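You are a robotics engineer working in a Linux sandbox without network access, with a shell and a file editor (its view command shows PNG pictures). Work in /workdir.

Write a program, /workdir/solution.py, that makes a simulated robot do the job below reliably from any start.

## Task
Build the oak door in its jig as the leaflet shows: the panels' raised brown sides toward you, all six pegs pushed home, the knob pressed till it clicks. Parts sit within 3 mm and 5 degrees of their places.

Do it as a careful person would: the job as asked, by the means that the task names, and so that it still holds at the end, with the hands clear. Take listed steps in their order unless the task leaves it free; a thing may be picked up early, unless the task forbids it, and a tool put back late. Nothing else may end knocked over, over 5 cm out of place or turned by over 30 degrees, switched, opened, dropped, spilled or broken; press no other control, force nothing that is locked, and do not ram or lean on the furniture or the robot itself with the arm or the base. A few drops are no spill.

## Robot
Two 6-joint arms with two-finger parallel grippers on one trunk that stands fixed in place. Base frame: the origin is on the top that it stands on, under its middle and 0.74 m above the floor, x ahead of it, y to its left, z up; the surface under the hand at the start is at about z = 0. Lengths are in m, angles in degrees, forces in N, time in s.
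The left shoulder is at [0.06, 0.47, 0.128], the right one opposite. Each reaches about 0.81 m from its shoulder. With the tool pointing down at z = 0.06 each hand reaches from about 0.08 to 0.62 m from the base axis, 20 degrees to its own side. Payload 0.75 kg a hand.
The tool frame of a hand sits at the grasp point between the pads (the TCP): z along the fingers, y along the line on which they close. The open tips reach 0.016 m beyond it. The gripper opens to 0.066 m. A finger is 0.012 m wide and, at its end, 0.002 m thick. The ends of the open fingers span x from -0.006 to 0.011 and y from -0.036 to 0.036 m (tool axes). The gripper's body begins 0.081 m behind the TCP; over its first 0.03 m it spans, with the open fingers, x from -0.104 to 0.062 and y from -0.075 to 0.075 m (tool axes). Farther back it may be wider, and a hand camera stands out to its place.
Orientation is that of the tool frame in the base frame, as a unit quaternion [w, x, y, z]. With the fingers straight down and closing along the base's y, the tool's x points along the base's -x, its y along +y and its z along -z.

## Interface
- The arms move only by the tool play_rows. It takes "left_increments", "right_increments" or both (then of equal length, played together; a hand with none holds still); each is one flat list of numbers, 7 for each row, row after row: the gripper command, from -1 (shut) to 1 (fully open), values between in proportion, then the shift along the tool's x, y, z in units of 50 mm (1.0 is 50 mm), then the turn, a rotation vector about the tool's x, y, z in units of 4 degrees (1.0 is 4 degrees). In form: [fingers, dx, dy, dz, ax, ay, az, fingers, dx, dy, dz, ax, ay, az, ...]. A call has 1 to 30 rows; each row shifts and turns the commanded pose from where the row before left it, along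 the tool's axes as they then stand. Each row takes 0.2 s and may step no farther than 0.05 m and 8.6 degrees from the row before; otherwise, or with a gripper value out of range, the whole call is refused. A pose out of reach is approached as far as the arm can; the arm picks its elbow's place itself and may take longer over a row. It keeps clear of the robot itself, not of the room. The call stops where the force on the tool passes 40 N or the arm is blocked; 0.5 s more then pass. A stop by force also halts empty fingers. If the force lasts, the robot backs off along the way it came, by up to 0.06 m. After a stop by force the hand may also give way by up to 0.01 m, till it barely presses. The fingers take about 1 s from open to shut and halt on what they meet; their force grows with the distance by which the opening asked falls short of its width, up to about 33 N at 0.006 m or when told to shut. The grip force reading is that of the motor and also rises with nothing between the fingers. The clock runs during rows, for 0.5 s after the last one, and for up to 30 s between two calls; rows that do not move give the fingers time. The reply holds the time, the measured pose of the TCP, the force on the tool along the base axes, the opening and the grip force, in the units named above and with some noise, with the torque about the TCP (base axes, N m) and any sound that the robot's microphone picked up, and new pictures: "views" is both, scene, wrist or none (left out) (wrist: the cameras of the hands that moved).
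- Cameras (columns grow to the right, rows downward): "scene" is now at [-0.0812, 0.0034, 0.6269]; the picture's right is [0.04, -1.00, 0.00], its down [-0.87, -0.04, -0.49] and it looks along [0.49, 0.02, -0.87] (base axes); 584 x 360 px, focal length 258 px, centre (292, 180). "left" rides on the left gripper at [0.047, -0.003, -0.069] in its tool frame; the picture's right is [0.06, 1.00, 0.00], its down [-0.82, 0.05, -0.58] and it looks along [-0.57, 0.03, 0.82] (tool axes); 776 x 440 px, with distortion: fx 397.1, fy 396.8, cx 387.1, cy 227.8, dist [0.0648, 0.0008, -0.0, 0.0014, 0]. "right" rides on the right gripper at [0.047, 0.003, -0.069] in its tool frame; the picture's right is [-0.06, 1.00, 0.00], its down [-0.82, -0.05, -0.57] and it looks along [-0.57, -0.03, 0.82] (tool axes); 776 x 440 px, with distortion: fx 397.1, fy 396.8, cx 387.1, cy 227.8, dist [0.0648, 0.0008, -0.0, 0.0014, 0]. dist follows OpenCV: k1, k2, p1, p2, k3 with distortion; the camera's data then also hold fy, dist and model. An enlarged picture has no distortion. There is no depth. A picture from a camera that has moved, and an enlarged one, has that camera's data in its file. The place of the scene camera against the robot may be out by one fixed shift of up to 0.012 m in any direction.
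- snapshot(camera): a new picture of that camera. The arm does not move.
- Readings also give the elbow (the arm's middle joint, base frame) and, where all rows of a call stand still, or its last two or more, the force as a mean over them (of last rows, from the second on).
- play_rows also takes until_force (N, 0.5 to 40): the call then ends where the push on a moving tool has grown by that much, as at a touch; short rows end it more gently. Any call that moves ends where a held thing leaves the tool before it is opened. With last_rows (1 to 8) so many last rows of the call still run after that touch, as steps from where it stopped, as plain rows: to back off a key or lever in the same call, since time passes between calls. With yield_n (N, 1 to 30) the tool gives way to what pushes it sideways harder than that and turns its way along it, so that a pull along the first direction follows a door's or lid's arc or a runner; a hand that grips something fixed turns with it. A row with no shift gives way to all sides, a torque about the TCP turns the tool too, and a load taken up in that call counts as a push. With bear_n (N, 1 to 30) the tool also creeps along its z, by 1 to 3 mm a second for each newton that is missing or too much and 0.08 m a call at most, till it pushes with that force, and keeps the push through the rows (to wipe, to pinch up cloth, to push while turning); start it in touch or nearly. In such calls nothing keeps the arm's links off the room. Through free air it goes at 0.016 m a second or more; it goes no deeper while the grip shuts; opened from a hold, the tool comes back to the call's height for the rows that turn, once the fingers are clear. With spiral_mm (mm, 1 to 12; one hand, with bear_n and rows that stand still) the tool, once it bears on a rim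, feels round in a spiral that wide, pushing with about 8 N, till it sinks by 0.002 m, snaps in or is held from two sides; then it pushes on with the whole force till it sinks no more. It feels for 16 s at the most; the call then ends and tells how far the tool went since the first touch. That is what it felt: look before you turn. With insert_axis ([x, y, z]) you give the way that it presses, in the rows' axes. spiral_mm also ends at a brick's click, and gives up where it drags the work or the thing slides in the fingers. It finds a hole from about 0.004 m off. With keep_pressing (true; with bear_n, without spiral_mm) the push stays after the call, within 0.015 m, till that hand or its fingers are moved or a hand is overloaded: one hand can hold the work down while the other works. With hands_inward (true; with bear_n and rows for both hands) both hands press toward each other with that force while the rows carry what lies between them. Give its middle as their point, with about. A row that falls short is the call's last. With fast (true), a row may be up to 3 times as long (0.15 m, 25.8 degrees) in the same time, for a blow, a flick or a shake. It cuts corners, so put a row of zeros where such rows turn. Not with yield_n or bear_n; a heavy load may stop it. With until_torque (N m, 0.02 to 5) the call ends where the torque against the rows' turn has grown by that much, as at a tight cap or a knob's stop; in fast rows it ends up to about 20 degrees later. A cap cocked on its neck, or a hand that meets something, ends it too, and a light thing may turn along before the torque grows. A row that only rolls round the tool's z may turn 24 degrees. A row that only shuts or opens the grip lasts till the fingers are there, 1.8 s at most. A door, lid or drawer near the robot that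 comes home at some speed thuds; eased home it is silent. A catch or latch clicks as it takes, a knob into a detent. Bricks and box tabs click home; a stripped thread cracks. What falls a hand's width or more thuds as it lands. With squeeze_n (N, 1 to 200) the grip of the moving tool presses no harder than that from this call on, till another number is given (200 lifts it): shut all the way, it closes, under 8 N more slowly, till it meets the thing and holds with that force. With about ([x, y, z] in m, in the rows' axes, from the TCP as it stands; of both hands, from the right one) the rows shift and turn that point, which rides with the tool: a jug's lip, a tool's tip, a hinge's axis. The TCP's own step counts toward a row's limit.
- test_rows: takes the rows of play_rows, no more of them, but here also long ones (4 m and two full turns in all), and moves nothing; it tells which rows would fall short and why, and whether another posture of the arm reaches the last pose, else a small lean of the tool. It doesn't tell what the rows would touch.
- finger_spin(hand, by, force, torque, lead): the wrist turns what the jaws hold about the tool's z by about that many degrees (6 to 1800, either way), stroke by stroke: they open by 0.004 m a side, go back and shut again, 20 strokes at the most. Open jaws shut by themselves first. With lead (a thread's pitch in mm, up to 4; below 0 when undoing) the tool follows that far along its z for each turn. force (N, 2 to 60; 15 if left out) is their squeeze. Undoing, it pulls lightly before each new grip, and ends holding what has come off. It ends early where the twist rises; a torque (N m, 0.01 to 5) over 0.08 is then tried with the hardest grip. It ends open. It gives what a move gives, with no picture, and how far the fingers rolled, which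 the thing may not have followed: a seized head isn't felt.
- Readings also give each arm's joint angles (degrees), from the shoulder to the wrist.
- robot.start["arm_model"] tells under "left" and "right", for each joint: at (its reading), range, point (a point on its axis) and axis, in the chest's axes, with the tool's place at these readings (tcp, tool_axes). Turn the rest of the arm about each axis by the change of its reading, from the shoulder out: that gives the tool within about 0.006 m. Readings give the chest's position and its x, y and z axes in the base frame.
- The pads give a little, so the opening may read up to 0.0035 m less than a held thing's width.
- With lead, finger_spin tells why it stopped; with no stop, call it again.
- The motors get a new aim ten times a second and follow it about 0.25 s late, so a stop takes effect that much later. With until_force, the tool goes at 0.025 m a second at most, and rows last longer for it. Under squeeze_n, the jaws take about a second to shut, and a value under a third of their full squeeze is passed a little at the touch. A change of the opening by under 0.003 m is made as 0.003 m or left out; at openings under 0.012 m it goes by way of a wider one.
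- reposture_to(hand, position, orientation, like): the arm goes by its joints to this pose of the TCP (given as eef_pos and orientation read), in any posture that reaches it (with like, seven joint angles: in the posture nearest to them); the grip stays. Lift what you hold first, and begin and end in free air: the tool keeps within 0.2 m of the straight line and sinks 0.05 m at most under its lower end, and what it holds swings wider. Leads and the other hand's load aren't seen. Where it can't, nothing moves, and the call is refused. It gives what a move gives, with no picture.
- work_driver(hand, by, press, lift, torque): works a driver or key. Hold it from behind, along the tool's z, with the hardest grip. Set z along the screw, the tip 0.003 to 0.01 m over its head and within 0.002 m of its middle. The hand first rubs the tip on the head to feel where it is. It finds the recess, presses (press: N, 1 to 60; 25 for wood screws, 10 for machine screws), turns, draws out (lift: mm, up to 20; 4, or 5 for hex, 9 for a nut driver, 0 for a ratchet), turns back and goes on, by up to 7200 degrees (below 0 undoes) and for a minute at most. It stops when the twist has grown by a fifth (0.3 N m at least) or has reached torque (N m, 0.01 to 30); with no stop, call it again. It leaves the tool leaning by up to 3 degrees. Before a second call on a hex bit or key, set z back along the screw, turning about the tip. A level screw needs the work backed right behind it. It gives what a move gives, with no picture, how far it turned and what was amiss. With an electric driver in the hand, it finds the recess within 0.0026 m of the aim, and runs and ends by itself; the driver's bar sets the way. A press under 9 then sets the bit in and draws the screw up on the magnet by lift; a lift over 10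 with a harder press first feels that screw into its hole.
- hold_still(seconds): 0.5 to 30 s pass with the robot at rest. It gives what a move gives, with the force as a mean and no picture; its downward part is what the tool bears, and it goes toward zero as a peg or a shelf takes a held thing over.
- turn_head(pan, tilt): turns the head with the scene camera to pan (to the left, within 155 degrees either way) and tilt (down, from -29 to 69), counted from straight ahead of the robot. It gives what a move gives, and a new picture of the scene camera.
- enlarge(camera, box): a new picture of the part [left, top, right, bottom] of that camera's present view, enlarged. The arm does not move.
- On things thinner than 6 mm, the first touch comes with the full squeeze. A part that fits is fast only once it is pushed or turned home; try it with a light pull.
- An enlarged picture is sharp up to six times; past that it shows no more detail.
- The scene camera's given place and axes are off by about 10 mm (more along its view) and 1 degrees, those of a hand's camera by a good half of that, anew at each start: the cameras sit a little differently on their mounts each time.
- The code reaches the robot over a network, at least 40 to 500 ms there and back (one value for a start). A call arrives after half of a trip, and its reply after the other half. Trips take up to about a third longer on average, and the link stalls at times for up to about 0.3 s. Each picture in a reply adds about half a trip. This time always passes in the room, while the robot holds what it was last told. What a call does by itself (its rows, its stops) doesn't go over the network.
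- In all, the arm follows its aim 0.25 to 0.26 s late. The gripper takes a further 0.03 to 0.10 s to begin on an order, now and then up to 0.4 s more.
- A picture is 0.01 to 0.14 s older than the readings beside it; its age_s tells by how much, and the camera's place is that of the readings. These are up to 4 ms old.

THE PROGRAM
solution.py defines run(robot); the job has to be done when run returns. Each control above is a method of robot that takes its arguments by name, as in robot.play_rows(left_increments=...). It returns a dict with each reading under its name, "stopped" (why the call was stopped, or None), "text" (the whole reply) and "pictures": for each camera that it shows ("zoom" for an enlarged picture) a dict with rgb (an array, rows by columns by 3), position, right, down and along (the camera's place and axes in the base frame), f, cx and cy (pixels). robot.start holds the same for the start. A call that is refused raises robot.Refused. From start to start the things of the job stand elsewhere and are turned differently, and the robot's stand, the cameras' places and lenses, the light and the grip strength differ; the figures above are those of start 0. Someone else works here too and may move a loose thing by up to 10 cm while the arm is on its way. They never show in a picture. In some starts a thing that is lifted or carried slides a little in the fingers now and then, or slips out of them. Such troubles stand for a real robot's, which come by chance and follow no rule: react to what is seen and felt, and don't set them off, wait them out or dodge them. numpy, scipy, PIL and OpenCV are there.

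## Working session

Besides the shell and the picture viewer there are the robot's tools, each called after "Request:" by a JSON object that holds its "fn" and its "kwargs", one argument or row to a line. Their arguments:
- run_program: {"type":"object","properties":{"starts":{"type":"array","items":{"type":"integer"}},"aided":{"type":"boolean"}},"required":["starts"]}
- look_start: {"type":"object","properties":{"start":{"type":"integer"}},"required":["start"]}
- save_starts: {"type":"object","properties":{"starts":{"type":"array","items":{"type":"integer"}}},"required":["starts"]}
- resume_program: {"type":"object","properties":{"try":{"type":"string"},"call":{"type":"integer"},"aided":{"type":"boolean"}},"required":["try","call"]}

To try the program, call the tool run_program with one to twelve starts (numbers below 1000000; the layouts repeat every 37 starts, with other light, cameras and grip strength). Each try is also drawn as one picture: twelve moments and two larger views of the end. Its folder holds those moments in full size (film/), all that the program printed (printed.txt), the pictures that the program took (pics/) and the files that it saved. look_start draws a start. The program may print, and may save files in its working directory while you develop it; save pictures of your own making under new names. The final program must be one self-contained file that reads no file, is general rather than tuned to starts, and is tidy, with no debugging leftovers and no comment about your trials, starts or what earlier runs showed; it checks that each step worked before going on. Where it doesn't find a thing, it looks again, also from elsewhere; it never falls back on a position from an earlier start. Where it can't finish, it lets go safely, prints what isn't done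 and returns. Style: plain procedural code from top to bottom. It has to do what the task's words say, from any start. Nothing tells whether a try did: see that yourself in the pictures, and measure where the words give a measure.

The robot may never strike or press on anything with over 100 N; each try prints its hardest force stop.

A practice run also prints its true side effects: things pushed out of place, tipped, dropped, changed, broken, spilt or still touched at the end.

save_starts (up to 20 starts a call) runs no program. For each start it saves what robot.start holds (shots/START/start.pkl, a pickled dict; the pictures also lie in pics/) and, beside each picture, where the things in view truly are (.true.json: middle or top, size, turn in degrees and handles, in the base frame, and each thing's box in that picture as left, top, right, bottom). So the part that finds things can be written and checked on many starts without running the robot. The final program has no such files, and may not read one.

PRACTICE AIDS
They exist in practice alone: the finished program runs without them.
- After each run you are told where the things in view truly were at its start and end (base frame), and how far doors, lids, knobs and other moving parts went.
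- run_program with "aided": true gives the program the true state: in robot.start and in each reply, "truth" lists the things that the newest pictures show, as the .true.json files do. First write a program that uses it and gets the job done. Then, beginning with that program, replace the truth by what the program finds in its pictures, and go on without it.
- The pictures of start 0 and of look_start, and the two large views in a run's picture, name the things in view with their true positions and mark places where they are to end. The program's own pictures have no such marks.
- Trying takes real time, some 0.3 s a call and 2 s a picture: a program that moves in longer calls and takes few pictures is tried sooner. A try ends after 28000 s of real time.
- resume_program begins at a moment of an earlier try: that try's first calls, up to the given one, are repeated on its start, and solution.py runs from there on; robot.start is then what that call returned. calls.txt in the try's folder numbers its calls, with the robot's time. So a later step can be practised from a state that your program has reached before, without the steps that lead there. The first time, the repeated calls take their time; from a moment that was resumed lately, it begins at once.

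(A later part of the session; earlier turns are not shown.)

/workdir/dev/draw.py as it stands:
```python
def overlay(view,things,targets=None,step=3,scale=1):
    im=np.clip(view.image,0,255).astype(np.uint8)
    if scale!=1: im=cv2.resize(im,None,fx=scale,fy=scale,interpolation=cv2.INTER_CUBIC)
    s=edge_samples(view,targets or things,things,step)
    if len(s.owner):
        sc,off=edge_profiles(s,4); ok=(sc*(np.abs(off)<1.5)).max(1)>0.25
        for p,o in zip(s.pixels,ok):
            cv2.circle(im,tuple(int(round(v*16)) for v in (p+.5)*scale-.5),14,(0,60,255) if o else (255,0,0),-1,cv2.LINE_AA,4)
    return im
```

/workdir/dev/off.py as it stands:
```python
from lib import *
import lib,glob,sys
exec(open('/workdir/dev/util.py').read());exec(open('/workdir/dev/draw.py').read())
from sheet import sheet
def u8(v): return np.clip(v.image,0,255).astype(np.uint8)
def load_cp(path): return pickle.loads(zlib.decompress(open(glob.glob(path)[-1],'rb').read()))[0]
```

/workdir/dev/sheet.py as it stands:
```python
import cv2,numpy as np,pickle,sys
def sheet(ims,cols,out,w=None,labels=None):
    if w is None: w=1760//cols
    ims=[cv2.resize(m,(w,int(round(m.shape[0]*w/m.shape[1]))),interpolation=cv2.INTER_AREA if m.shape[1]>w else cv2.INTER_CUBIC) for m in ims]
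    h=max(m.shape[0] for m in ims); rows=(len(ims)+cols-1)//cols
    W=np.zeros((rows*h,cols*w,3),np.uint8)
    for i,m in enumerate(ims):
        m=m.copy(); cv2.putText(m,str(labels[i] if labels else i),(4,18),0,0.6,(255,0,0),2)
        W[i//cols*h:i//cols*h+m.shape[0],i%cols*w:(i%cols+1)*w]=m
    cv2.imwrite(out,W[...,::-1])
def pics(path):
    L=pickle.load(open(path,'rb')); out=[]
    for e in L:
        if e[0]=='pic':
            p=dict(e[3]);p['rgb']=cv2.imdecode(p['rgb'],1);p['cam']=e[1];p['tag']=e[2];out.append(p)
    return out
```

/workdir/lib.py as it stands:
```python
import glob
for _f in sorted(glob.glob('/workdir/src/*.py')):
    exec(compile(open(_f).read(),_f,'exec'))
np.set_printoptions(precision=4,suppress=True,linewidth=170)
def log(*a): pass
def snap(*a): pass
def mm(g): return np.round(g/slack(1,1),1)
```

```bash
cd /workdir; cat src/i_see.py src/j_survey.py
```

```text
# ---------------------------------------------------------------- pictures, and what they tell of the arms
# An arm's errors are 18 numbers: of its base's pose, of its joints' zeros and of its camera's pose on the hand.

ERROR_SPREAD = np.r_[slack((11, 11, 3), (0.6, 0.6, 1.2)), np.array([1, 0.7, 0.4, 3, 2.5, 3.5]) * DEG, slack((5, 5, 11), 0.5)]


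def wrist_view(cell, arm, towards=None, zoom=1.0):
    """An undistorted picture from the hand, enlarged round a point if one is given."""
    size = np.array(cell.robot.start["pictures"][arm.hand]["rgb"].shape[1::-1])
    picture = enlarged(cell, arm.hand, place(arm.camera), size, towards, zoom)
    q = posture(IDEAL[arm.hand], camera_pose(picture) @ inv(arm.given_mount), -1.0)
    if q is not None and travel(q, arm.q) < 0.01:
        arm.q = q
        pose_arm(arm)
    return view_of(picture, arm.camera, robot_of(cell) + cell.frame)


def head_view(cell, towards=None, zoom=1.0):
    size = np.array(cell.robot.start["pictures"]["scene"]["rgb"].shape[1::-1])
    return view_of(enlarged(cell, "scene", place(cell.head), size, towards, zoom), cell.head, robot_of(cell) + cell.frame)


def enlarged(cell, camera, T, size, towards, zoom):
    half, middle = size / zoom / 2, size / 2
    if towards is not None:
        p = apply(inv(T), towards)
        middle = np.clip(middle + cell.robot.start["pictures"][camera]["f"] * p[:2] / max(p[2], 0.01), half, size - half)
    corners = np.rint(np.r_[middle - half, middle + half]).astype(int).tolist()
    return cell.robot.enlarge(camera=camera, box=corners)["pictures"]["zoom"]


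def frozen(view):
    """The view as it will stay when the robot moves on."""
    return Record(**{**vars(view), "camera": node(place(view.camera)),
                     "blockers": [thing(t.name, t.shape, place(t)) for t in view.blockers]})


def set_errors(arm, errors):
    arm.errors = errors
    arm.build = Record(base=nudged(IDEAL[arm.hand].base, errors[:6]), offset=errors[6:12])
    arm.camera.local = arm.given_mount @ pose(errors[12:15], rot(errors[15:]))
    arm.pedestal.local[:2, 3] = arm.build.base[:2, 3]
    pose_arm(arm)


def camera_rates(arm, q):
    """The camera's pose at these readings, and how it shifts and turns with each of the arm's errors."""
    C = forward(arm.build, q) @ arm.camera.local
    rates = np.zeros((6, 18))
    rates[:, :6] = lever_map(C[:3, 3] - arm.build.base[:3, 3])
    rates[:, 6:12] = joint_rates(arm.build, q, C[:3, 3])
    rates[:3, 12:15] = rates[3:, 15:] = C[:3, :3]
    return C, rates


def lever_map(lever):
    """Takes a shift and turn at one point to those at a point that lies this far from it."""
    M = np.eye(6)
    M[:3, 3:] = np.cross(np.eye(3), lever).T
    return M


def own_to_outer(T):
    return np.kron(np.eye(2), T[:3, :3])


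def learn_errors(arm):
    """Least squares over all sightings; the newest counts most, so the model is best where the arm now is."""
    for _ in range(4):
        information = np.diag(1 / ERROR_SPREAD ** 2)
        pull = -information @ arm.errors
        terms = []
        for mount, covariance in arm.mount_sightings:
            step = inv(arm.camera.local) @ mount
            terms.append((np.eye(18)[12:], np.r_[step[:3, 3], rotvec(step)], covariance + np.diag(slack(0.3, 0.12) ** 2)))
        for s in arm.sightings:
            C, rates = camera_rates(arm, s.q)
            newest = s is arm.sightings[-1] and arm.known
            terms.append((rates, gap(C, s.camera), s.covariance + np.diag(slack(0.35, 0.09) ** 2) * (0.15 if newest else 1)))
        for rates, miss, covariance in terms:
            weight = np.linalg.inv(covariance)
            if arm.known:
                weight = weight / (1 + miss @ weight @ miss / 40)
            information = information + rates.T @ weight @ rates
            pull = pull + rates.T @ weight @ miss
        arm.doubt = np.linalg.inv(information)
        set_errors(arm, arm.errors + arm.doubt @ pull)


def anchors_of(cell):
    return cell.fixtures + [part for part in cell.parts if part.steady]


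def sight_fingers(cell, arm, view):
    """Find the camera's pose on the hand from where the fingers show."""
    fingers = [arm.fingers[side][0] for side in (-1, 1)]
    hand_only = Record(**{**vars(view), "blockers": []})
    before, best = arm.camera.local, None
    for depth in (0,) if arm.mount_sightings else (0, 0.012, -0.008, 0.022):
        arm.camera.local = before @ pose((0, 0, depth))
        fit([hand_only], fingers, fingers, [(arm.camera, slack((4, 4, 6), 0.5))], (16, 6) if arm.mount_sightings else (60, 20), 3)
        result = fit([hand_only], fingers, fingers, [(arm.camera, slack((4, 4, 6), 0.4))], (6, 4), 3)
        if best is None or result.overall > best[0].overall:
            best = result, arm.camera.local
    arm.camera.local = before
    if best[0].overall > 0.45:
        arm.mount_sightings.append((best[1], best[0].covariance))
        learn_errors(arm)
    return best[0]


def sight_fixtures(cell, arm, view):
    """Find the hand from the fixtures that the view shows, and learn the arm's errors from that."""
    anchors, things, W = anchors_of(cell), scene_of(cell), arm.wrist.local
    if arm.doubt is None:
        learn_errors(arm)
    C, rates = camera_rates(arm, arm.q)
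    to_wrist = own_to_outer(W).T @ lever_map(W[:3, 3] - C[:3, 3])
    covariance = to_wrist @ rates @ arm.doubt @ rates.T @ to_wrist.T
    spread = 1.3 * np.sqrt(np.diag(covariance)) + slack(1.0, 0.3)
    reach = int(np.clip(view.f * (norm(spread[3:5]) * 1.6 + norm(spread[:2]) * 4), 8, 70))
    random, best = np.random.default_rng(2), None
    for attempt in range(6 if reach > 30 else 1):
        start = random.multivariate_normal(np.zeros(6), covariance) * (attempt > 0)
        arm.wrist.local = W @ pose(start[:3], rot(start[3:]))
        if reach > 12:
            fit([view], anchors, things, [(arm.wrist, spread)], (reach, 20) if reach > 30 else (reach,), 9)
        result = fit([view], anchors, things, [(arm.wrist, spread + slack(1.0, 0.2))], (8, 4), 6)
        if best is None or result.overall > best[0].overall:
            best = result, arm.wrist.local
        if result.overall > 0.68:
            break
    result, found = best
    arm.wrist.local = W
    if result.overall < 0.55 or result.total < 120:
        return None
    C = found @ arm.tool.local @ arm.camera.local
    to_camera = lever_map(C[:3, 3] - found[:3, 3]) @ own_to_outer(found)
    arm.sightings = arm.sightings[:12] + arm.sightings[12:][-24:]
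    arm.sightings.append(Record(q=arm.q, camera=C, covariance=to_camera @ result.covariance @ to_camera.T))
    learn_errors(arm)
    return result


def look(cell, arm):
    view = wrist_view(cell, arm)
    sight_fixtures(cell, arm, view)
    return view


def head_look(cell, towards, zoom):
    """An enlarged head picture, set right on the fixtures and seated parts that it shows."""
    view = head_view(cell, towards, zoom)
    view.camera = node(place(cell.head))
    if fit([view], anchors_of(cell), scene_of(cell), [(view.camera, slack(0.5, 0.06))], (5, 4), 7).overall < 0.4:
        view.camera = node(place(cell.head))
    return view


def look_postures(arm, space, targets, ranges, steepest, count, room, seed=0):
    """Random joint sets at which the camera looks at one of the targets from the clear."""
    random, found = np.random.default_rng(seed), []
    for _ in range(count * 60):
        target = targets[random.integers(len(targets))]
        along = unit(random.normal(size=3) * 0.6 - EZ)
        if along[2] > -math.cos(steepest):
            continue
        C = frame(target - along * random.uniform(*ranges), random.normal(size=3), along) @ pose(rotation=rot(EX * -8 * DEG))
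        q = posture(arm.build, C @ inv(arm.camera.local), 7 * DEG)
        if q is not None and abs(q[0]) < 100 * DEG and clearance(space, q) > room:
            found.append(q)
            if len(found) == count:
                break
    return found


def calibrate(cell, arm):
    """Look at the fixtures from those postures that tell most about the arm's errors. Gives the views."""
    targets = [apply(place(f), s.middle) for f in cell.fixtures if f.name != "stile rack" for s in f.shape.solids]
    space = space_for(cell, arm)
    choices = [q for q in look_postures(arm, space, targets, (0.22, 0.3), 48 * DEG, 160, 0.07) if forward(arm.build, q)[2, 3] > 0.16]
    noise, views = np.diag(1 / slack(1, 0.25) ** 2), []
    learn_errors(arm)

    def worth(q):
        rates = camera_rates(arm, q)[1]
        return np.linalg.slogdet(np.eye(6) + noise @ rates @ arm.doubt @ rates.T)[1] - 1.5 * travel(arm.q, q)

    for _ in range(min(16, len(choices))):
        try:
            travel_to(cell, arm, choices.pop(int(np.argmax([worth(q) for q in choices]))))
        except Setback:
            continue
        view = wrist_view(cell, arm)
        if len(arm.mount_sightings) < 3:
            sight_fingers(cell, arm, view)
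        sight_fixtures(cell, arm, view)
        views.append((arm.q, view, frozen(view)))
        if len(arm.sightings) >= 6 and arm.mount_sightings:
            arm.known = True
            learn_errors(arm)
            for q, _, still in views:
                still.camera.local = forward(arm.build, q) @ arm.camera.local
            return [still for _, _, still in views]
    raise Setback("the %s hand's camera can't make out the fixtures" % arm.hand)


# ---------------------------------------------------------------- finding the kit and the leaflet

def draw_back(cell, arm):
    """From the start, draw the hand up and in before it swings aside."""
    follow(cell, arm, [np.r_[arm.q[0], PARK[arm.hand][1:]], PARK[arm.hand]], free=False)


def values_at(view, picture, points):
    pixels, depth = project(view, points)
    at = np.clip(np.rint(pixels), 0, view.size - 1).astype(int)
    return picture[at[..., 1], at[..., 0]] * in_picture(view, pixels, depth, 0)


def best_spot(view, picture, inside, outside, xs, ys, turns):
    """The pose on the table at which the inside points lie on high values of the picture and the others on low ones."""
    shifts = np.array(corners_of(xs, ys, [0]))
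    weights = np.r_[np.full(len(inside), 1 / len(inside)), np.full(len(outside), -1 / len(outside))]
    scores = np.array([values_at(view, picture, np.vstack([inside, outside]) @ rot_z(turn).T + shifts[:, None]) @ weights
                       for turn in turns])
    turn, shift = np.unravel_index(scores.argmax(), scores.shape)
    return pose(shifts[shift], rot_z(turns[turn])), scores.max()


def table_views(cell):
    """Enlarged head pictures that together cover the table."""
    whole = Record(camera=cell.head, f=cell.robot.start["pictures"]["scene"]["f"], centre=np.zeros(2))
    size = np.array(cell.robot.start["pictures"]["scene"]["rgb"].shape[1::-1])
    rays = rays_through(whole, np.array(corners_of((-0.29, 0, 0.29), (-0.13, 0.19))) * size)
    return [head_view(cell, place(cell.head)[:3, 3] + ray, 2.9) for ray in rays]


def find_kit(cell, overview):
    cell.kit = node(pose((0.3, 0, 0)))
    cell.fixtures = [thing(name, s, pose(at), cell.kit) for name, (s, at) in FIXTURES.items()]
    cell.jig = cell.fixtures[0]
    eye = place(cell.head)[:3, 3]
    rays = unit(apply(cell.kit.local, corners_of(np.arange(-0.13, 0.14, 0.012), np.arange(-0.48, 0.48, 0.012), [0])) - eye)
    reach, _, _, owner = cast(eye, rays, cell.fixtures)
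    points = apply(inv(cell.kit.local), eye + rays * reach[:, None])
    logs = np.log(overview.image + 14)
    yellow = np.clip((logs[..., 0] + logs[..., 1]) / 2 - logs[..., 2] + 0.5 * (logs[..., 0] - logs[..., 1]), 0, None)
    yellow = np.clip(yellow - np.median(yellow), 0, 0.3)
    cell.kit.local, _ = best_spot(overview, yellow, points[owner >= 0][::2], points[owner < 0][::2],
                                  np.arange(0.15, 0.5, 0.008), np.arange(-0.3, 0.3, 0.008), np.arange(-9, 10, 3) * DEG)
    views = table_views(cell)
    free = [(cell.kit, slack((8, 8, 0), (0, 0, 1.5)))]
    fit(views, cell.fixtures, cell.fixtures, free, (30,), 8)
    result = fit(views, cell.fixtures, cell.fixtures, free + [(cell.head, slack((6, 6, 14), 0.7))], (24, 10, 4), 6)
    return result.overall > 0.4, views


def find_leaflet(cell, overview, views):
    """The leaflet stands somewhere behind the kit, and the arms have to keep clear of it."""
    bright = np.clip((overview.image.min(2) - np.median(overview.image.min(2))) / 60, 0, 1)
    up, along = np.meshgrid(np.linspace(0.02, 0.95, 12), np.linspace(-0.2, 0.2, 21))
    inside = np.column_stack([-0.0965 + 0.142 * up.ravel(), along.ravel(), 0.265 * up.ravel()])
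    outside = np.vstack([inside[up.ravel() < 0.2] * (1, 1, 0) - (0.03, 0, 0),
                         inside[along.ravel() > 0.16] + (0, 0.04, 0), inside[along.ravel() < -0.16] - (0, 0.04, 0)])
    x, y, found = *cell.kit.local[:2, 3], []
    for near, right in itertools.product(x + np.arange(0.22, 0.42, 0.04), y + np.arange(-0.35, 0.3, 0.2)):
        T, score = best_spot(overview, bright, inside, outside, near + np.arange(5) * 0.008, right + np.arange(25) * 0.008,
                             np.arange(-12, 13, 3) * DEG)
        cell.leaflet = thing("leaflet", LEAFLET, T)
        result = fit([overview] + views, [cell.leaflet], scene_of(cell), [(cell.leaflet, slack((8, 8, 0), (0, 0, 3)))], (24, 10, 4))
        found.append((score + 0.5 * (result.overall + result.weakest), cell.leaflet))
        log("leaflet", cell.leaflet.local[:2, 3] / MM, found[-1][0], score, result.overall, result.weakest, result.total)
    cell.leaflet = max(found, key=lambda pair: pair[0])[1]


def new_part(cell, kind, name, its_shape, mass, T):
    part = thing(name, its_shape, T)
    part.kind, part.mass, part.skin, part.rest, part.grooves = kind, mass, surface_points(its_shape), np.array(T), ()
    part.steady = part.done = part.lost = part.sure = False
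    part.last = part.seat = part.home = None
    part.pokes = part.misses = 0
    cell.parts.append(part)
    return part


def is_round(part):
    return part.kind in ("peg", "knob")


def fill_racks(cell):
    """Suppose each racked part in its rack; all are looked for before they are taken."""
    def at(x, y, z):
        return cell.kit.local @ pose((x, y, z))
    cell.lower = new_part(cell, "stile", "plain stile", PLAIN_STILE, 0.18, at(0.1, 0.19, 0.0305))
    cell.upper = new_part(cell, "stile", "knob stile", KNOB_STILE, 0.18, at(0.16, 0.19, 0.0305))
    cell.panels = [new_part(cell, "panel", "panel %d" % (i + 1), PANEL, 0.12, at(x, -0.33, 0.0795)) for i, x in enumerate((0.01, 0.085))]
    cell.pegs = [new_part(cell, "peg", "peg %d" % (i + 1), PEG, 0.004, at(x, y, 0.0297)) for i, (x, y) in enumerate(PEG_HOMES)]
    cell.knob = new_part(cell, "knob", "knob", KNOB, 0.01, at(0.015, 0.4025, 0.0297))


def look_round(cell, points, before, count, facing=None):
    """Hand pictures of a place from the sides that show most of its points and differ most from those seen before.

    With facing, they are close-ups of a face that is turned that way."""
    middle, views = points.mean(0), []
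    ranges, room, lowest = ((0.24, 0.32), 0.05, 0.15) if facing is None else ((0.15, 0.3), 0.025, 0.07)
    for arm in sorted(cell.arms.values(), key=lambda arm: norm(arm.build.base[:3, 3] - middle)):
        if arm.load is not None or len(views) == count:
            continue
        if other_arm(cell, arm).load is None:
            park(cell, other_arm(cell, arm))
        arm.grip, choices = 1.0, []
        for q in look_postures(arm, space_for(cell, arm, opening=OPEN), [middle], ranges, 62 * DEG, 90, room, len(before)):
            T = forward(arm.build, q)
            eye = (T @ arm.camera.local)[:3, 3]
            shown = np.mean(cast(eye, unit(points - eye), scene_of(cell))[0] > norm_rows(points - eye) - 0.005)
            shown *= 1 if facing is None else 2 * unit(eye - middle) @ facing
            if T[2, 3] > lowest and shown > (0.1 if facing is None else 0.35):
                choices.append((q, unit(eye - middle), shown))
        while choices and len(views) < count:
            seen = np.array([unit(place(v.camera)[:3, 3] - middle) for v in before + views])
            worth = [3 * shown + norm_rows(seen.reshape(-1, 3) - side).min(initial=1.0) * 2 - 0.6 * travel(arm.q, q) for q, side, shown in choices]
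            try:
                travel_to(cell, arm, choices.pop(int(np.argmax(worth)))[0])
            except Setback:
                continue
            view = look(cell, arm)
            views.append(frozen(view if facing is None else wrist_view(cell, arm, middle, 2.0)))
    return views
```

```bash
cd /workdir; cat > /tmp/a.py <<'E'
from off import *
import json,os
def pics(d):
    out=[]
    for f in glob.glob(d+'/pics/*_zoom.json'):
        p=json.load(open(f));out.append((int(os.path.basename(f).split('_')[0]),p['position'][2]>0.55,p['f'],f))
    return sorted(out)
L=pics('runs/030_start57')
print([(i,k,int(h),int(f)) for i,(k,h,f,_) in enumerate(L) if 165<i<195])
ims=[cv2.resize(cv2.imread(L[i][3][:-4]+'png'),(776,440)) for i in (168,173,175,179,184,186)]
cv2.imwrite('v/a.png',np.vstack([np.hstack(ims[i:i+2]) for i in (0,2,4)]))
E
./py 100 /tmp/a.py | cut -c1-2500
```

```text
[(166, 564, 1, 735), (167, 565, 1, 647), (168, 566, 1, 647), (169, 567, 1, 644), (170, 568, 1, 644), (171, 569, 1, 647), (172, 570, 1, 647), (173, 575, 0, 406), (174, 576, 1, 446), (175, 580, 0, 406), (176, 581, 1, 446), (177, 583, 0, 406), (178, 584, 1, 446), (179, 588, 0, 406), (180, 589, 1, 446), (181, 594, 0, 406), (182, 595, 1, 446), (183, 597, 0, 406), (184, 598, 1, 669), (185, 610, 0, 406), (186, 611, 1, 446), (187, 614, 0, 406), (188, 615, 1, 446), (189, 618, 0, 406), (190, 619, 1, 446), (191, 627, 0, 406), (192, 630, 0, 406), (193, 632, 0, 406), (194, 636, 0, 406)]
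```

View /workdir/v/a.png

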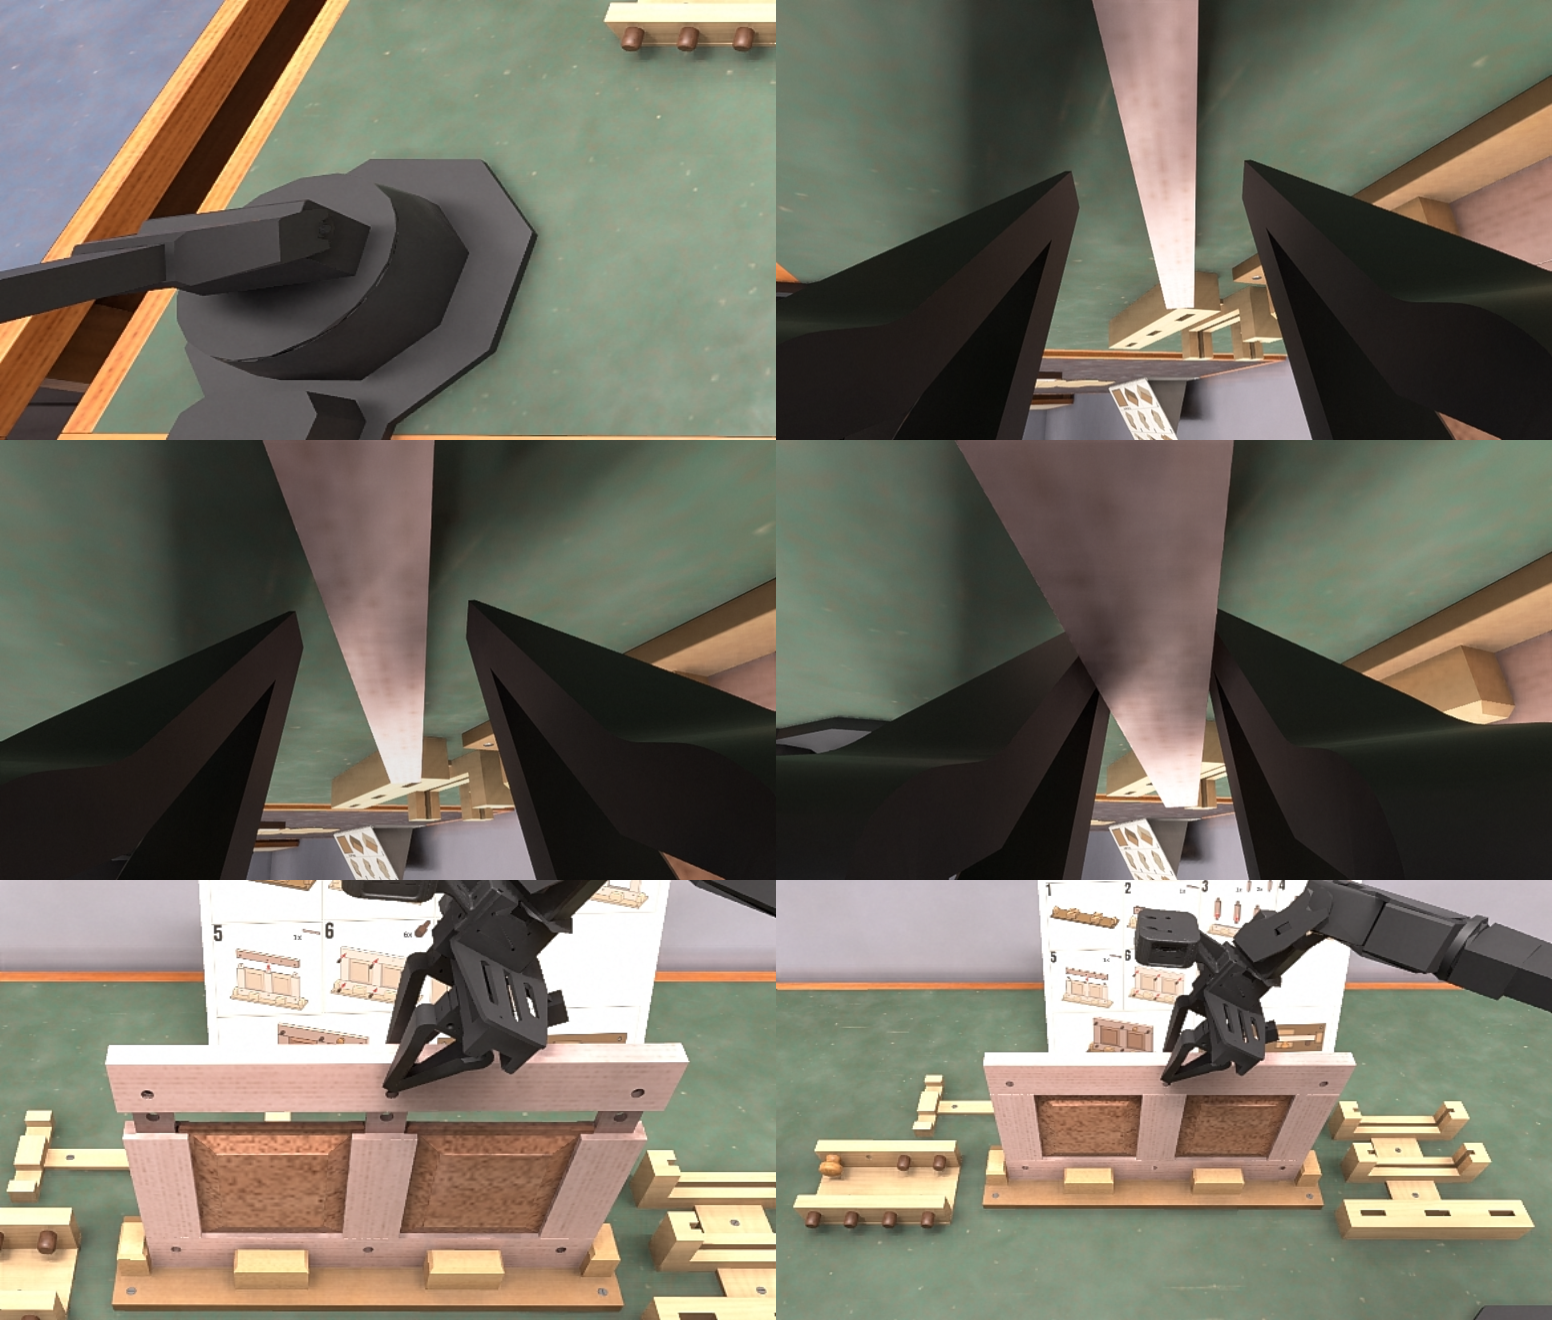

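```bash
cd /workdir; grep -n -v -E '  fit | sink |  wrist|leaflet| feed |seek ' runs/030_start57/log.txt | awk -F'[:/]' '$2>880' | cut -c1-175 | grep -v -E 'seated .* True|in hole|lined up' | head -60
```

```text
575:908/1858 PLAN knob left table False 2.4 grip 1 [-17.8 0 0] tool z [-0.08 -0.28 -0.96]
579:918/1903   at grip [-0.4 0.5 0.4 0.4 0.3 0.5]
580:920/1907   shut 24.8
584:935/1940 PLAN knob left hole False 3.19 grip 1 [-17.8 0 0] tool z [0.84 -0.55 -0]
588:943/1956   at grip [-0 -1.1 0.5 -0.1 -0.2 0.1]
589:945/1960   shut 24.5
610:969/2011  feel 0 [14.5 1.8 -1.2 0.3 0 0.4]
611:970/2014  feel 14 [14.4 1.6 -1.4 -0.1 0.4 0.4]
612:971/2018  feel 28 [14.5 2.5 -2.6 0 0.6 0.6]
638:991/2048  feel 0 [14.4 0.4 -0.7 -0.1 -0 0.3]
639:992/2051  feel 14 [14.3 0.9 -1.3 -0.1 0.2 0.5]
640:993/2055  feel 28 [14.3 2.1 -0.9 -0.3 0.2 0.8]
667:1016/2090  feel 0 [14.8 -0.6 -0.7 -0.2 0.3 0.6]
668:1017/2094  feel 14 [14.6 1.5 -0.9 -0.3 0.4 1.1]
669:1018/2097  feel 28 [14.7 1.5 -0.8 -0.4 0.4 1.2]
693:1038/2128  feel 0 [14.6 0.5 -0.4 -0.3 0 0]
694:1039/2131  feel 14 [14.3 2.2 -0.6 -0.5 0.2 0.5]
695:1040/2135  feel 28 [14.3 3.1 -1.8 -0.4 0.4 0.7]
720:1061/2166  feel 0 [14.9 0.1 1 -0.3 -0.4 0.1]
721:1062/2170  feel 14 [14.9 0.7 0.4 -0.6 -0.2 0.3]
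722:1063/2174  feel 28 [14.9 1.2 -1.3 -0.4 0.1 0.4]
747:1083/2204  feel 0 [14.8 1 -0.7 -0.2 0.2 -0.5]
748:1084/2208  feel 14 [14.7 1.8 0.1 -0.4 0.1 -0.2]
749:1085/2211  feel 28 [14.7 2.1 -0.7 -0.3 0.2 -0.2]
773:1105/2240  feel 0 [14.8 0.9 0.4 -0.2 0.1 0.4]
774:1106/2244  feel 14 [14.8 1.9 -1.3 -0.2 0.5 0.7]
775:1107/2247  feel 28 [14.7 2.5 -2 -0.3 0.7 0.8]
799:1127/2277  feel 0 [15.4 0.1 -0.5 -0.2 -0.1 -0.3]
800:1128/2280  feel 14 [15.4 2.3 -1.7 -0.1 0.3 0.3]
801:1129/2284  feel 28 [15.3 2.7 -1 0.1 0 0.4]
811:1136/2293 SETBACK the knob won't go into its hole
856:1213/2423 PLAN knob left hole False 3.47 grip 1 [-17.8 0 0] tool z [0.94 -0.35 0]
874:1233/2468  feel 0 [15.2 1.6 -1 0.1 0.1 -0.2]
875:1234/2472  feel 14 [15 2.1 -0.3 -0.1 0.1 0]
876:1235/2476  feel 28 [14.9 2.3 -1.1 -0.1 0.4 0.1]
901:1254/2504  feel 0 [15.3 1.4 -2.4 0.6 -0 0.6]
902:1255/2508  feel 14 [15.7 2.5 -2.6 0.2 0.3 1]
903:1256/2511  feel 28 [15.5 1.6 -2.9 0.3 0.3 0.8]
927:1276/2542  feel 0 [15.9 0.8 -1.5 -0.1 -0.3 1.1]
928:1277/2546  feel 14 [15.9 2.2 -2.9 0.2 -0.2 1.4]
929:1278/2549  feel 28 [15.6 2.6 -2 -0.1 -0.2 1.6]
953:1298/2580  feel 0 [16.2 1 -0.6 -0.1 0.3 0.9]
954:1299/2583  feel 14 [16.1 2.1 -1.8 -0.1 0.5 1.2]
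955:1300/2587  feel 28 [16 2.2 -0.8 -0.1 0.5 1.3]
978:1319/2615  feel 0 [16 1.4 -5.4 0.4 0 0.6]
979:1320/2618  feel 14 [16 2.4 -4.4 0.3 0.1 0.8]
980:1321/2622  feel 28 [16.1 1.9 -3.2 -0 0.2 0.8]
992:1331/2638 far off [-85.32 61.91 26.84 85.11 78.68 2.72] [-0.07 0.49 -1.44 0.03 0.29 0.56]
1004:1341/2653  feel 0 [16 0.7 -5.5 0.6 0.1 0.9]
1005:1342/2657  feel 14 [16.6 2 4.8 -0.2 0.3 1.2]
1006:1343/2661  feel 28 [16 2.8 -3.9 0.4 0.3 1.4]
1018:1352/2673 far off [-85.4 63.32 23.3 84.32 79.49 4.87] [-0.04 -0.61 1.62 0.2 -0.1 -0.73]
1019:1354/2675 far off [-85.36 63.85 22.31 84.3 79.61 5.33] [0 -0.33 1.62 0.1 -0.27 -0.95]
1032:1365/2693  feel 0 [16 0.7 4.7 -0.2 0 -0.1]
1033:1366/2696  feel 14 [16 2.6 6.3 -0.6 0.2 0.2]
1034:1367/2700  feel 28 [15.6 1.7 -1.1 -0 0.4 0.2]
1044:1373/2705 SETBACK the left arm can't move straight there
1081:1424/2780 PLAN knob left hole False 1.02 grip 1 [-17.8 0 0] tool z [0.98 -0.18 -0.01]
1099:1442/2846  feel 0 [16.4 2.4 -2.3 0.3 0.1 0.5]
1100:1443/2849  feel 14 [16.3 2.1 -3.3 -0.1 0.4 0.5]
```

```bash
cd /workdir; cat src/l_grip.py
```

```text
# ---------------------------------------------------------------- choosing grips
# A grip is a pose of the tool in a part's axes. A seat is where a part is to go, and the straight way into it.

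TIP, EYE = np.array([3.4, 0, 16.5]) * MM, np.array([47, 0, -69]) * MM
ROLLS = [pose(rotation=rot(EX * angle * DEG)) for angle in range(0, 360, 15)]


def grips_at(middle, closing, angles, beyond, width, opening, worth=0.0):
    """Grips that close along that axis on the middle (mm), with the tips beyond it; angle 0 points down the part's z."""
    zero = -EZ if closing != 2 else EY
    grips = []
    for angle in angles:
        along = rot(np.eye(3)[closing] * angle * DEG) @ zero
        for sign in (1, -1):
            G = frame((0, 0, 0), sign * np.eye(3)[closing], along)
            G[:3, 3] = np.array(middle) * MM + beyond * MM * along - G[:3, :3] @ TIP
            grips.append(Record(pose=G, closing=closing, middle=np.array(middle) * MM, width=width * MM, opening=opening * MM,
                                worth=worth))
    return grips


def grips_of(kind):
    round_about, grips = range(0, 360, 15), []
    if kind == "rail":
        for z in (-45, -30, -15, 0, 15, 30, 45):
            worth = -(z / 36) ** 2
            for angles, beyond in (((75, 90, 105, 255, 270, 285), 6), ((45, 60, 120, 135, 225, 240, 300, 315), 4.6)):
                grips += grips_at((0, 0, z), 1, angles, beyond, 45, 66, worth)
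            grips += grips_at((0, 0, z), 1, (15, 30, 150, 165, 195, 210, 330, 345), 8, 45, 66, worth - 0.3)
            grips += grips_at((0, 0, z), 1, (45, 60, 75, 90, 105, 120, 135, 225, 240, 255, 270, 285, 300, 315), 1.5, 45, 55, worth - 1)
            grips += grips_at((0, 0, z), 0, round_about, 8, 19, 40, worth)
            for side in (-1, 1):
                grips += grips_at((0, 11 * side, z), 0, np.arange(-45, 46, 15) - 90 * side, 3, 19, 29, worth - 0.7)
        for z in (-77, 77):
            grips += grips_at((0, 0, z), 1, [side * angle for side in (-1, 1) for angle in range(45, 136, 15)], 3.5, 27, 40, -2.8)
            grips += grips_at((0, 0, z), 0, round_about, 6, 7, 20, -2.8)
    if kind == "stile":
        for y in (-60, -45, -30, -15, 0, 15, 30, 45, 60):
            grips += grips_at((0, y, 5), 0, range(-50, 51, 10), 7, 19, 40, -(y / 35) ** 2)
            grips += grips_at((0, y, 11), 0, range(-45, 46, 15), 3, 19, 29, -0.7 - (y / 35) ** 2)
            grips += grips_at((0, y, -5), 0, range(135, 226, 15), 7, 19, 40, -(y / 35) ** 2)
            grips += grips_at((0, y, 0), 2, (45, 60, 90, 120, 135, 225, 240, 270, 300, 315), 5, 45, 66, -1 - (y / 35) ** 2)
    if kind == "panel":
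        for y in (-27, -14, 0, 14, 27):
            grips += grips_at((-1.9, y, 35), 0, range(-80, 81, 8), 6, 14.2, 36, -abs(y) / 60)
    if kind == "peg":
        grips += grips_at((-10, 0, 0), 1, range(7, -91, -8), 3.5, 15, 30)
        grips += grips_at((-6.5, 0, 0), 1, (15, 23, 31), 3.5, 15, 26, -0.3)
    if kind == "knob":
        grips += grips_at((-17.8, 0, 0), 1, range(15, -91, -8), 4.5, 26.2, 42)
    return grips


GRIPS = {kind: grips_of(kind) for kind in ("rail", "stile", "panel", "peg", "knob")}
PEG_END_GRIPS = grips_at((-16, 0, 0), 1, (-8, -4, 0, 4, 8), 3.5, 15, 26, -0.5)
POKES = grips_at((0, 0, 0), 1, range(-34, -83, -12), 0, 0, 0)


def likenesses(part):
    """The turns of a part, in its own axes, that its grips don't cover and that leave it looking the same."""
    return ROLLS if is_round(part) else [np.eye(4)]


def seat_of(name, poses, axis, stages, worth=0.0, mates=(), play=0.0):
    """stages: how far (mm) before home the part is clear of all, first meets its mates, and is safely caught by them.

    play: how far the mates give way along the axis before they bear."""
    clear, depth, caught = np.array(stages) * MM
    return Record(name=name, poses=poses, axis=axis, clear=clear, depth=depth, caught=caught, worth=worth, mates=list(mates), play=play)


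def ease(arm, q):
    """0 where the arm moves freely at this posture, and less toward its joints' ends, its full stretch and a straight wrist."""
    return -(max(0, 1 - joint_room(q) / (20 * DEG)) ** 2 + max(0, (STRETCHED - q[2]) / (25 * DEG) + 0.8) ** 2
             + max(0, 1 - (q[4] - JOINT_LOW[4]) / (25 * DEG)) ** 2)


def stations(arm, poses):
    """The joint sets at these tool poses, if straight ways lead from each to the next."""
    sets = []
    for T in poses:
        q = posture(arm.build, T, 3 * DEG)
        if q is None or (sets and np.abs(q - sets[-1]).max() > 70 * DEG):
            return None
        sets.append(q)
    return sets


def backed(T, by):
    return T @ pose((0, 0, -by))


def stand_off(part):
    return 0.06 if part.kind == "panel" else 0.045


def way_out(cell, part):
    """The shift that takes the part clear of what it lies on or in."""
    T = place(part)
    boxes = boxes_of([t for t in scene_of(cell) if t is not part])
    if is_round(part):
        shank = np.arange(0, part.shape.high[0], MM)
        buried = shank[box_gaps(boxes, apply(T, np.outer(shank, EX)), 0.02) < -1.5 * MM]
        if len(buried):
            return -T[:3, 0] * (part.shape.high[0] - buried[0] + 0.0065)
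    points, best = apply(T, part.skin), None
    for side in [np.zeros(3)] + [rot_z(a * DEG) @ EX * lean for lean in (0.35, 0.9) for a in range(0, 360, 45)]:
        heights = np.r_[2, 5, 9, 14, 20, 27, 35, 45, 56, np.arange(70, 70 if side.any() else 190, 15)] * MM
        gaps = np.array([box_gaps(boxes, points + unit(EZ + side) * h, 0.02) for h in heights])
        clear = np.flatnonzero((gaps.min(1) > 0.008) & (heights > 0.025))
        k = clear[0] if len(clear) else 8
        sunk = (np.minimum(box_gaps(boxes, points, 0.02), 0) - gaps[:k + 1]).max()
        merit = -max(sunk, 0.3 * MM) / MM - 0.3 * norm(side) + min(gaps[k].min(), 0.008) / 0.008 - heights[k] / 0.2
        if best is None or merit > best[0]:
            best = merit, unit(EZ + side) * heights[k]
    return best[1]


def hand_spaces(cell, arm, part, at, spare):
    """For each opening that the part's grips use: the space with the part at that pose."""
    other = other_arm(cell, arm)
    things = [t for t in scene_of(cell) + (other.parts if travel(other.q, PARK[other.hand]) < 0.05 else []) if t is not part]
    things.append(thing(part.name, part.shape, at))
    things += [t for t in cell.ghosts if norm(place(t)[:3, 3] - at[:3, 3]) > 0.01]
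    return {g.opening: space_of(arm, things, min(g.opening, g.width + spare))
            for g in {g.opening: g for g in part.grips}.values()}


def approach_merit(arm, space, T, back, shift, graze=0.0):
    """How good it is to come straight to the tool pose from behind, and to move from it by the shift; or None.

    graze: by how much the hand's margins may be cut into, at a heavy cost."""
    sets = stations(arm, [backed(T, back), T, shifted(T, shift)])
    if sets is None:
        return None
    room = clearance(space, sets[1], 0.07)
    if room < 1.2 * MM - graze:
        return None
    around = min(clearance(space, q, 0.07) for q in (sets[0], sets[2], (sets[0] + sets[1]) / 2, (sets[1] + sets[2]) / 2))
    cut = max(1.2 * MM - room, 1.5 * MM - around)
    if cut > graze:
        return None
    from_post = min((norm_rows(apply(U, PALM_BALLS[:, :3])[:, :2]) - PALM_BALLS[:, 3]).min() for U in (T, backed(T, back)))
    return (min(room, 0.005) / 0.008 - (max(0.0, 0.006 - around) / 0.004) ** 2 + min(ease(arm, q) for q in sets)
            - (cut > 0) * (1.5 + cut / MM) - (max(0.0, 0.06 - from_post) / 0.035) ** 2)


def takings(cell, arm, part, at, shift, grips):
    """For each of the grips (by index) that can take the part from the pose: its merit and the part's pose to use."""
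    spaces, found = hand_spaces(cell, arm, part, at, 1.0), {}
    for k in grips:
        g = part.grips[k]
        for S in likenesses(part):
            T = at @ S @ g.pose
            merit = approach_merit(arm, spaces[g.opening], T, stand_off(part), shift, 2.5 * MM) if T[2, 2] < 0.3 else None
            if merit is not None:
                merit += g.worth - 0.8 * abs(T[2, 1])
                if k not in found or merit > found[k].merit:
                    found[k] = Record(merit=merit, likeness=S)
    return found


def puttings(cell, arm, part, seats, grips):
    """For each of the grips (by index) that can put the part into a seat: its merit, that seat and the part's pose."""
    found = {}
    for seat in seats:
        for P in seat.poses:
            spaces = hand_spaces(cell, arm, part, P, 0.01)
            for k in grips:
                g = part.grips[k]
                for S in likenesses(part):
                    T = P @ S @ g.pose
                    shift = -seat.axis * seat.clear
                    merit = approach_merit(arm, spaces[g.opening], T, stand_off(part) * 0.7, shift) if T[2, 2] < 0.3 else None
                    if merit is not None:
                        merit += seat.worth + g.worth + seat_worth(part, seat, P @ S, T)
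                        if k not in found or merit > found[k].merit:
                            found[k] = Record(merit=merit, seat=seat, pose=P @ S)
    return found


def seat_worth(part, seat, P, T):
    """A rail is best held low and with the camera above the fingers, and a peg so that its head doesn't hide its tip."""
    if part.kind == "rail" and seat.name != "table":
        return -(apply(T, TIP)[2] - P[2, 3]) / 0.04 + T[2, 0]
    if seat.name == "hole":
        sight = unit(P[:3, 3] - apply(T, EYE))
        return -(max(0.0, 40 - math.acos(sight @ seat.axis) / DEG) / 18) ** 2
    return 0.0


def best_poke(cell, part):
    """The arm, and its tool's pose, with which the edge of the shut fingertips best bears on a round part that is home."""
    back, axis, found = apply(part.home, part.shape.low * EX), part.seat.axis, []
    for arm in [arm for arm in cell.arms.values() if arm.load is None]:
        space = space_for(cell, arm, [part], 0.0)
        for S, g in itertools.product(ROLLS[::2], POKES):
            T = S @ g.pose
            T = shifted(T, back - apply(T, TIP + 4 * MM * np.sign(T[:3, 0] @ axis) * EX))
            merit = approach_merit(arm, space, T, 0.01, -0.025 * axis) if T[2, 2] < 0.1 else None
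            if merit is not None:
                found.append(Record(merit=merit + T[:3, 2] @ axis, arm=arm, pose=T, point=back))
    return max(found, key=lambda poke: poke.merit, default=None)


def direct_plans(cell, part, seats):
    """For each arm: the grips that take the part from where it is, and those that put it into a seat."""
    part.grips, holder = list(GRIPS[part.kind]), holder_of(cell, part)
    if holder:
        part.grips.append(Record(**{**vars(holder.hold), "pose": inv(part.local), "worth": 0.0}))
        takes = {holder.hand: {len(part.grips) - 1: Record(merit=1.0, likeness=np.eye(4))}, OTHER[holder.hand]: {}}
    else:
        shift = way_out(cell, part)
        takes = {hand: takings(cell, arm, part, place(part), shift, range(len(part.grips))) for hand, arm in cell.arms.items()}
    return takes, {hand: puttings(cell, arm, part, seats, range(len(part.grips))) for hand, arm in cell.arms.items()}


def holder_of(cell, part):
    return next((arm for arm in cell.arms.values() if arm.load is part), None)


def best_pair(takes, puts):
    """The best of the grips that are in both: its merit and index."""
    return max([(take.merit + puts[k].merit, k) for k, take in takes.items() if k in puts], default=(-np.inf, None))


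def best_few(found, count):
    """The best half of that many grips, and as many others spread over the rest."""
    order = sorted(found, key=lambda k: -found[k].merit)
    rest = order[count // 2:]
    return order[:count // 2] + rest[::max(1, 2 * len(rest) // count)]


def table_seats(cell, part, count, faces, room):
    """Random places on the table, with that much room round them, for the part turned to one of the faces."""
    boxes = boxes_of([t for t in scene_of(cell) + cell.ghosts if t is not part])
    seats = []
    for _ in range(count * 30):
        face = cell.random.integers(len(faces))
        R = rot_z(cell.random.uniform(0, 2 * math.pi)) @ faces[face]
        P = pose((cell.random.uniform(0.1, 0.55), cell.random.normal() * 0.17, -(part.skin @ R[2]).min()), R)
        if box_gaps(boxes, apply(P, part.skin) * (1, 1, 0) + 0.02 * EZ, 0.05).min() > room:
            seats.append(seat_of("table", [P], -EZ, (27, 0, 0), -0.5 * (face > 1)))
            if len(seats) == count:
                break
    return seats


def table_plan(cell, part, takes, puts):
    """The best way to lay the part down where a hand can take it on to its seat; failing that, just to lay it down."""
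    faces = [rot(axis * side * 90 * DEG) for axis in (EY, EX) for side in (1, -1)] if part.kind == "rail" else [np.eye(3)]
    best = None
    for seat in table_seats(cell, part, 120, faces, 0.018):
        P = seat.poses[0]
        onward = max(best_pair(takings(cell, arm, part, P, 0.03 * EZ, best_few(puts[hand], 12)), puts[hand])[0]
                     for hand, arm in cell.arms.items())
        onward = max(onward, -9 - 5 * norm(P[:2, 3] - (0.25, 0)))
        for hand, arm in cell.arms.items():
            if best is None or onward + 1.4 > best.merit:
                lays = puttings(cell, arm, part, [seat], best_few(takes[hand], 16))
                merit, k = best_pair(takes[hand], lays)
                if k is not None and (best is None or merit + onward > best.merit):
                    best = Record(merit=merit + onward, arm=arm, grip=part.grips[k], take=takes[hand][k], put=lays[k], meeting=None)
    return best


def hands_apart(first, second):
    """The least gap between the hands of two grips, open or shut, as either backs off."""
    palm = boxes_of([thing("palm", PALM, pose(EZ))])
    own, balls = [np.vstack([hand_balls(g.width), hand_balls(g.opening)]) for g in (first, second)]
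    gaps = []
    for A, B in ((first.pose, second.pose), (backed(first.pose, 0.03), second.pose), (first.pose, backed(second.pose, 0.03))):
        points = apply(inv(A) @ B, balls[:, :3])
        gaps += [(norm_rows(points[:, None] - own[:, :3]) - own[:, 3] - balls[:, 3:]).min(),
                 (box_gaps(palm, points + EZ, 0.1) - balls[:, 3]).min()]
    return min(gaps)


def passing_plan(cell, part, takes, puts):
    """The best way to pass the part in the air from a hand that can take it to one that can seat it."""
    grips, best = part.grips, None
    pairs = sorted(((takes[hand][a].merit + puts[OTHER[hand]][b].merit, hand, a, b) for hand in HANDS
                    for a in best_few(takes[hand], 80) for b in best_few(puts[OTHER[hand]], 24)), reverse=True)
    pairs = itertools.islice((p for p in pairs if hands_apart(grips[p[2]], grips[p[3]]) > 0.006), 25)
    things = [t for t in scene_of(cell) if t is not part]
    for merit, hand, a, b in pairs:
        giver, taker = cell.arms[hand], cell.arms[OTHER[hand]]
        for _ in range(60):
            P = pose(cell.random.uniform((0.2, -0.15, 0.25), (0.45, 0.15, 0.38)),
                     rot(cell.random.normal(size=3) * cell.random.choice([0.25, 1.0])))
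            sets = [stations(arm, [P @ g.pose, backed(P @ g.pose, stand_off(part))]) for arm, g in ((giver, grips[a]), (taker, grips[b]))]
            if None in sets:
                continue
            total = merit + min(ease(giver, q) for pair in sets for q in pair) - 0.3 * norm(rotvec(P))
            if best is not None and total < best.merit:
                continue
            held = apply(inv(grips[a].pose), part.skin)
            limbs = [limb_balls(chain(arm.build, pair[0])[1]) for arm, pair in zip((giver, taker), sets)]
            if (all(clearance(space_of(arm, things, OPEN, held if arm is giver else None), q) > 0.03
                    for arm, pair in zip((giver, taker), sets) for q in pair)
                    and norm_rows(limbs[0][:, None, :3] - limbs[1][:, :3]).min() > 0.14):
                best = Record(merit=total, arm=giver, grip=grips[a], take=takes[hand][a], meeting=P, second=grips[b],
                              put=puts[taker.hand][b])
    return best
```

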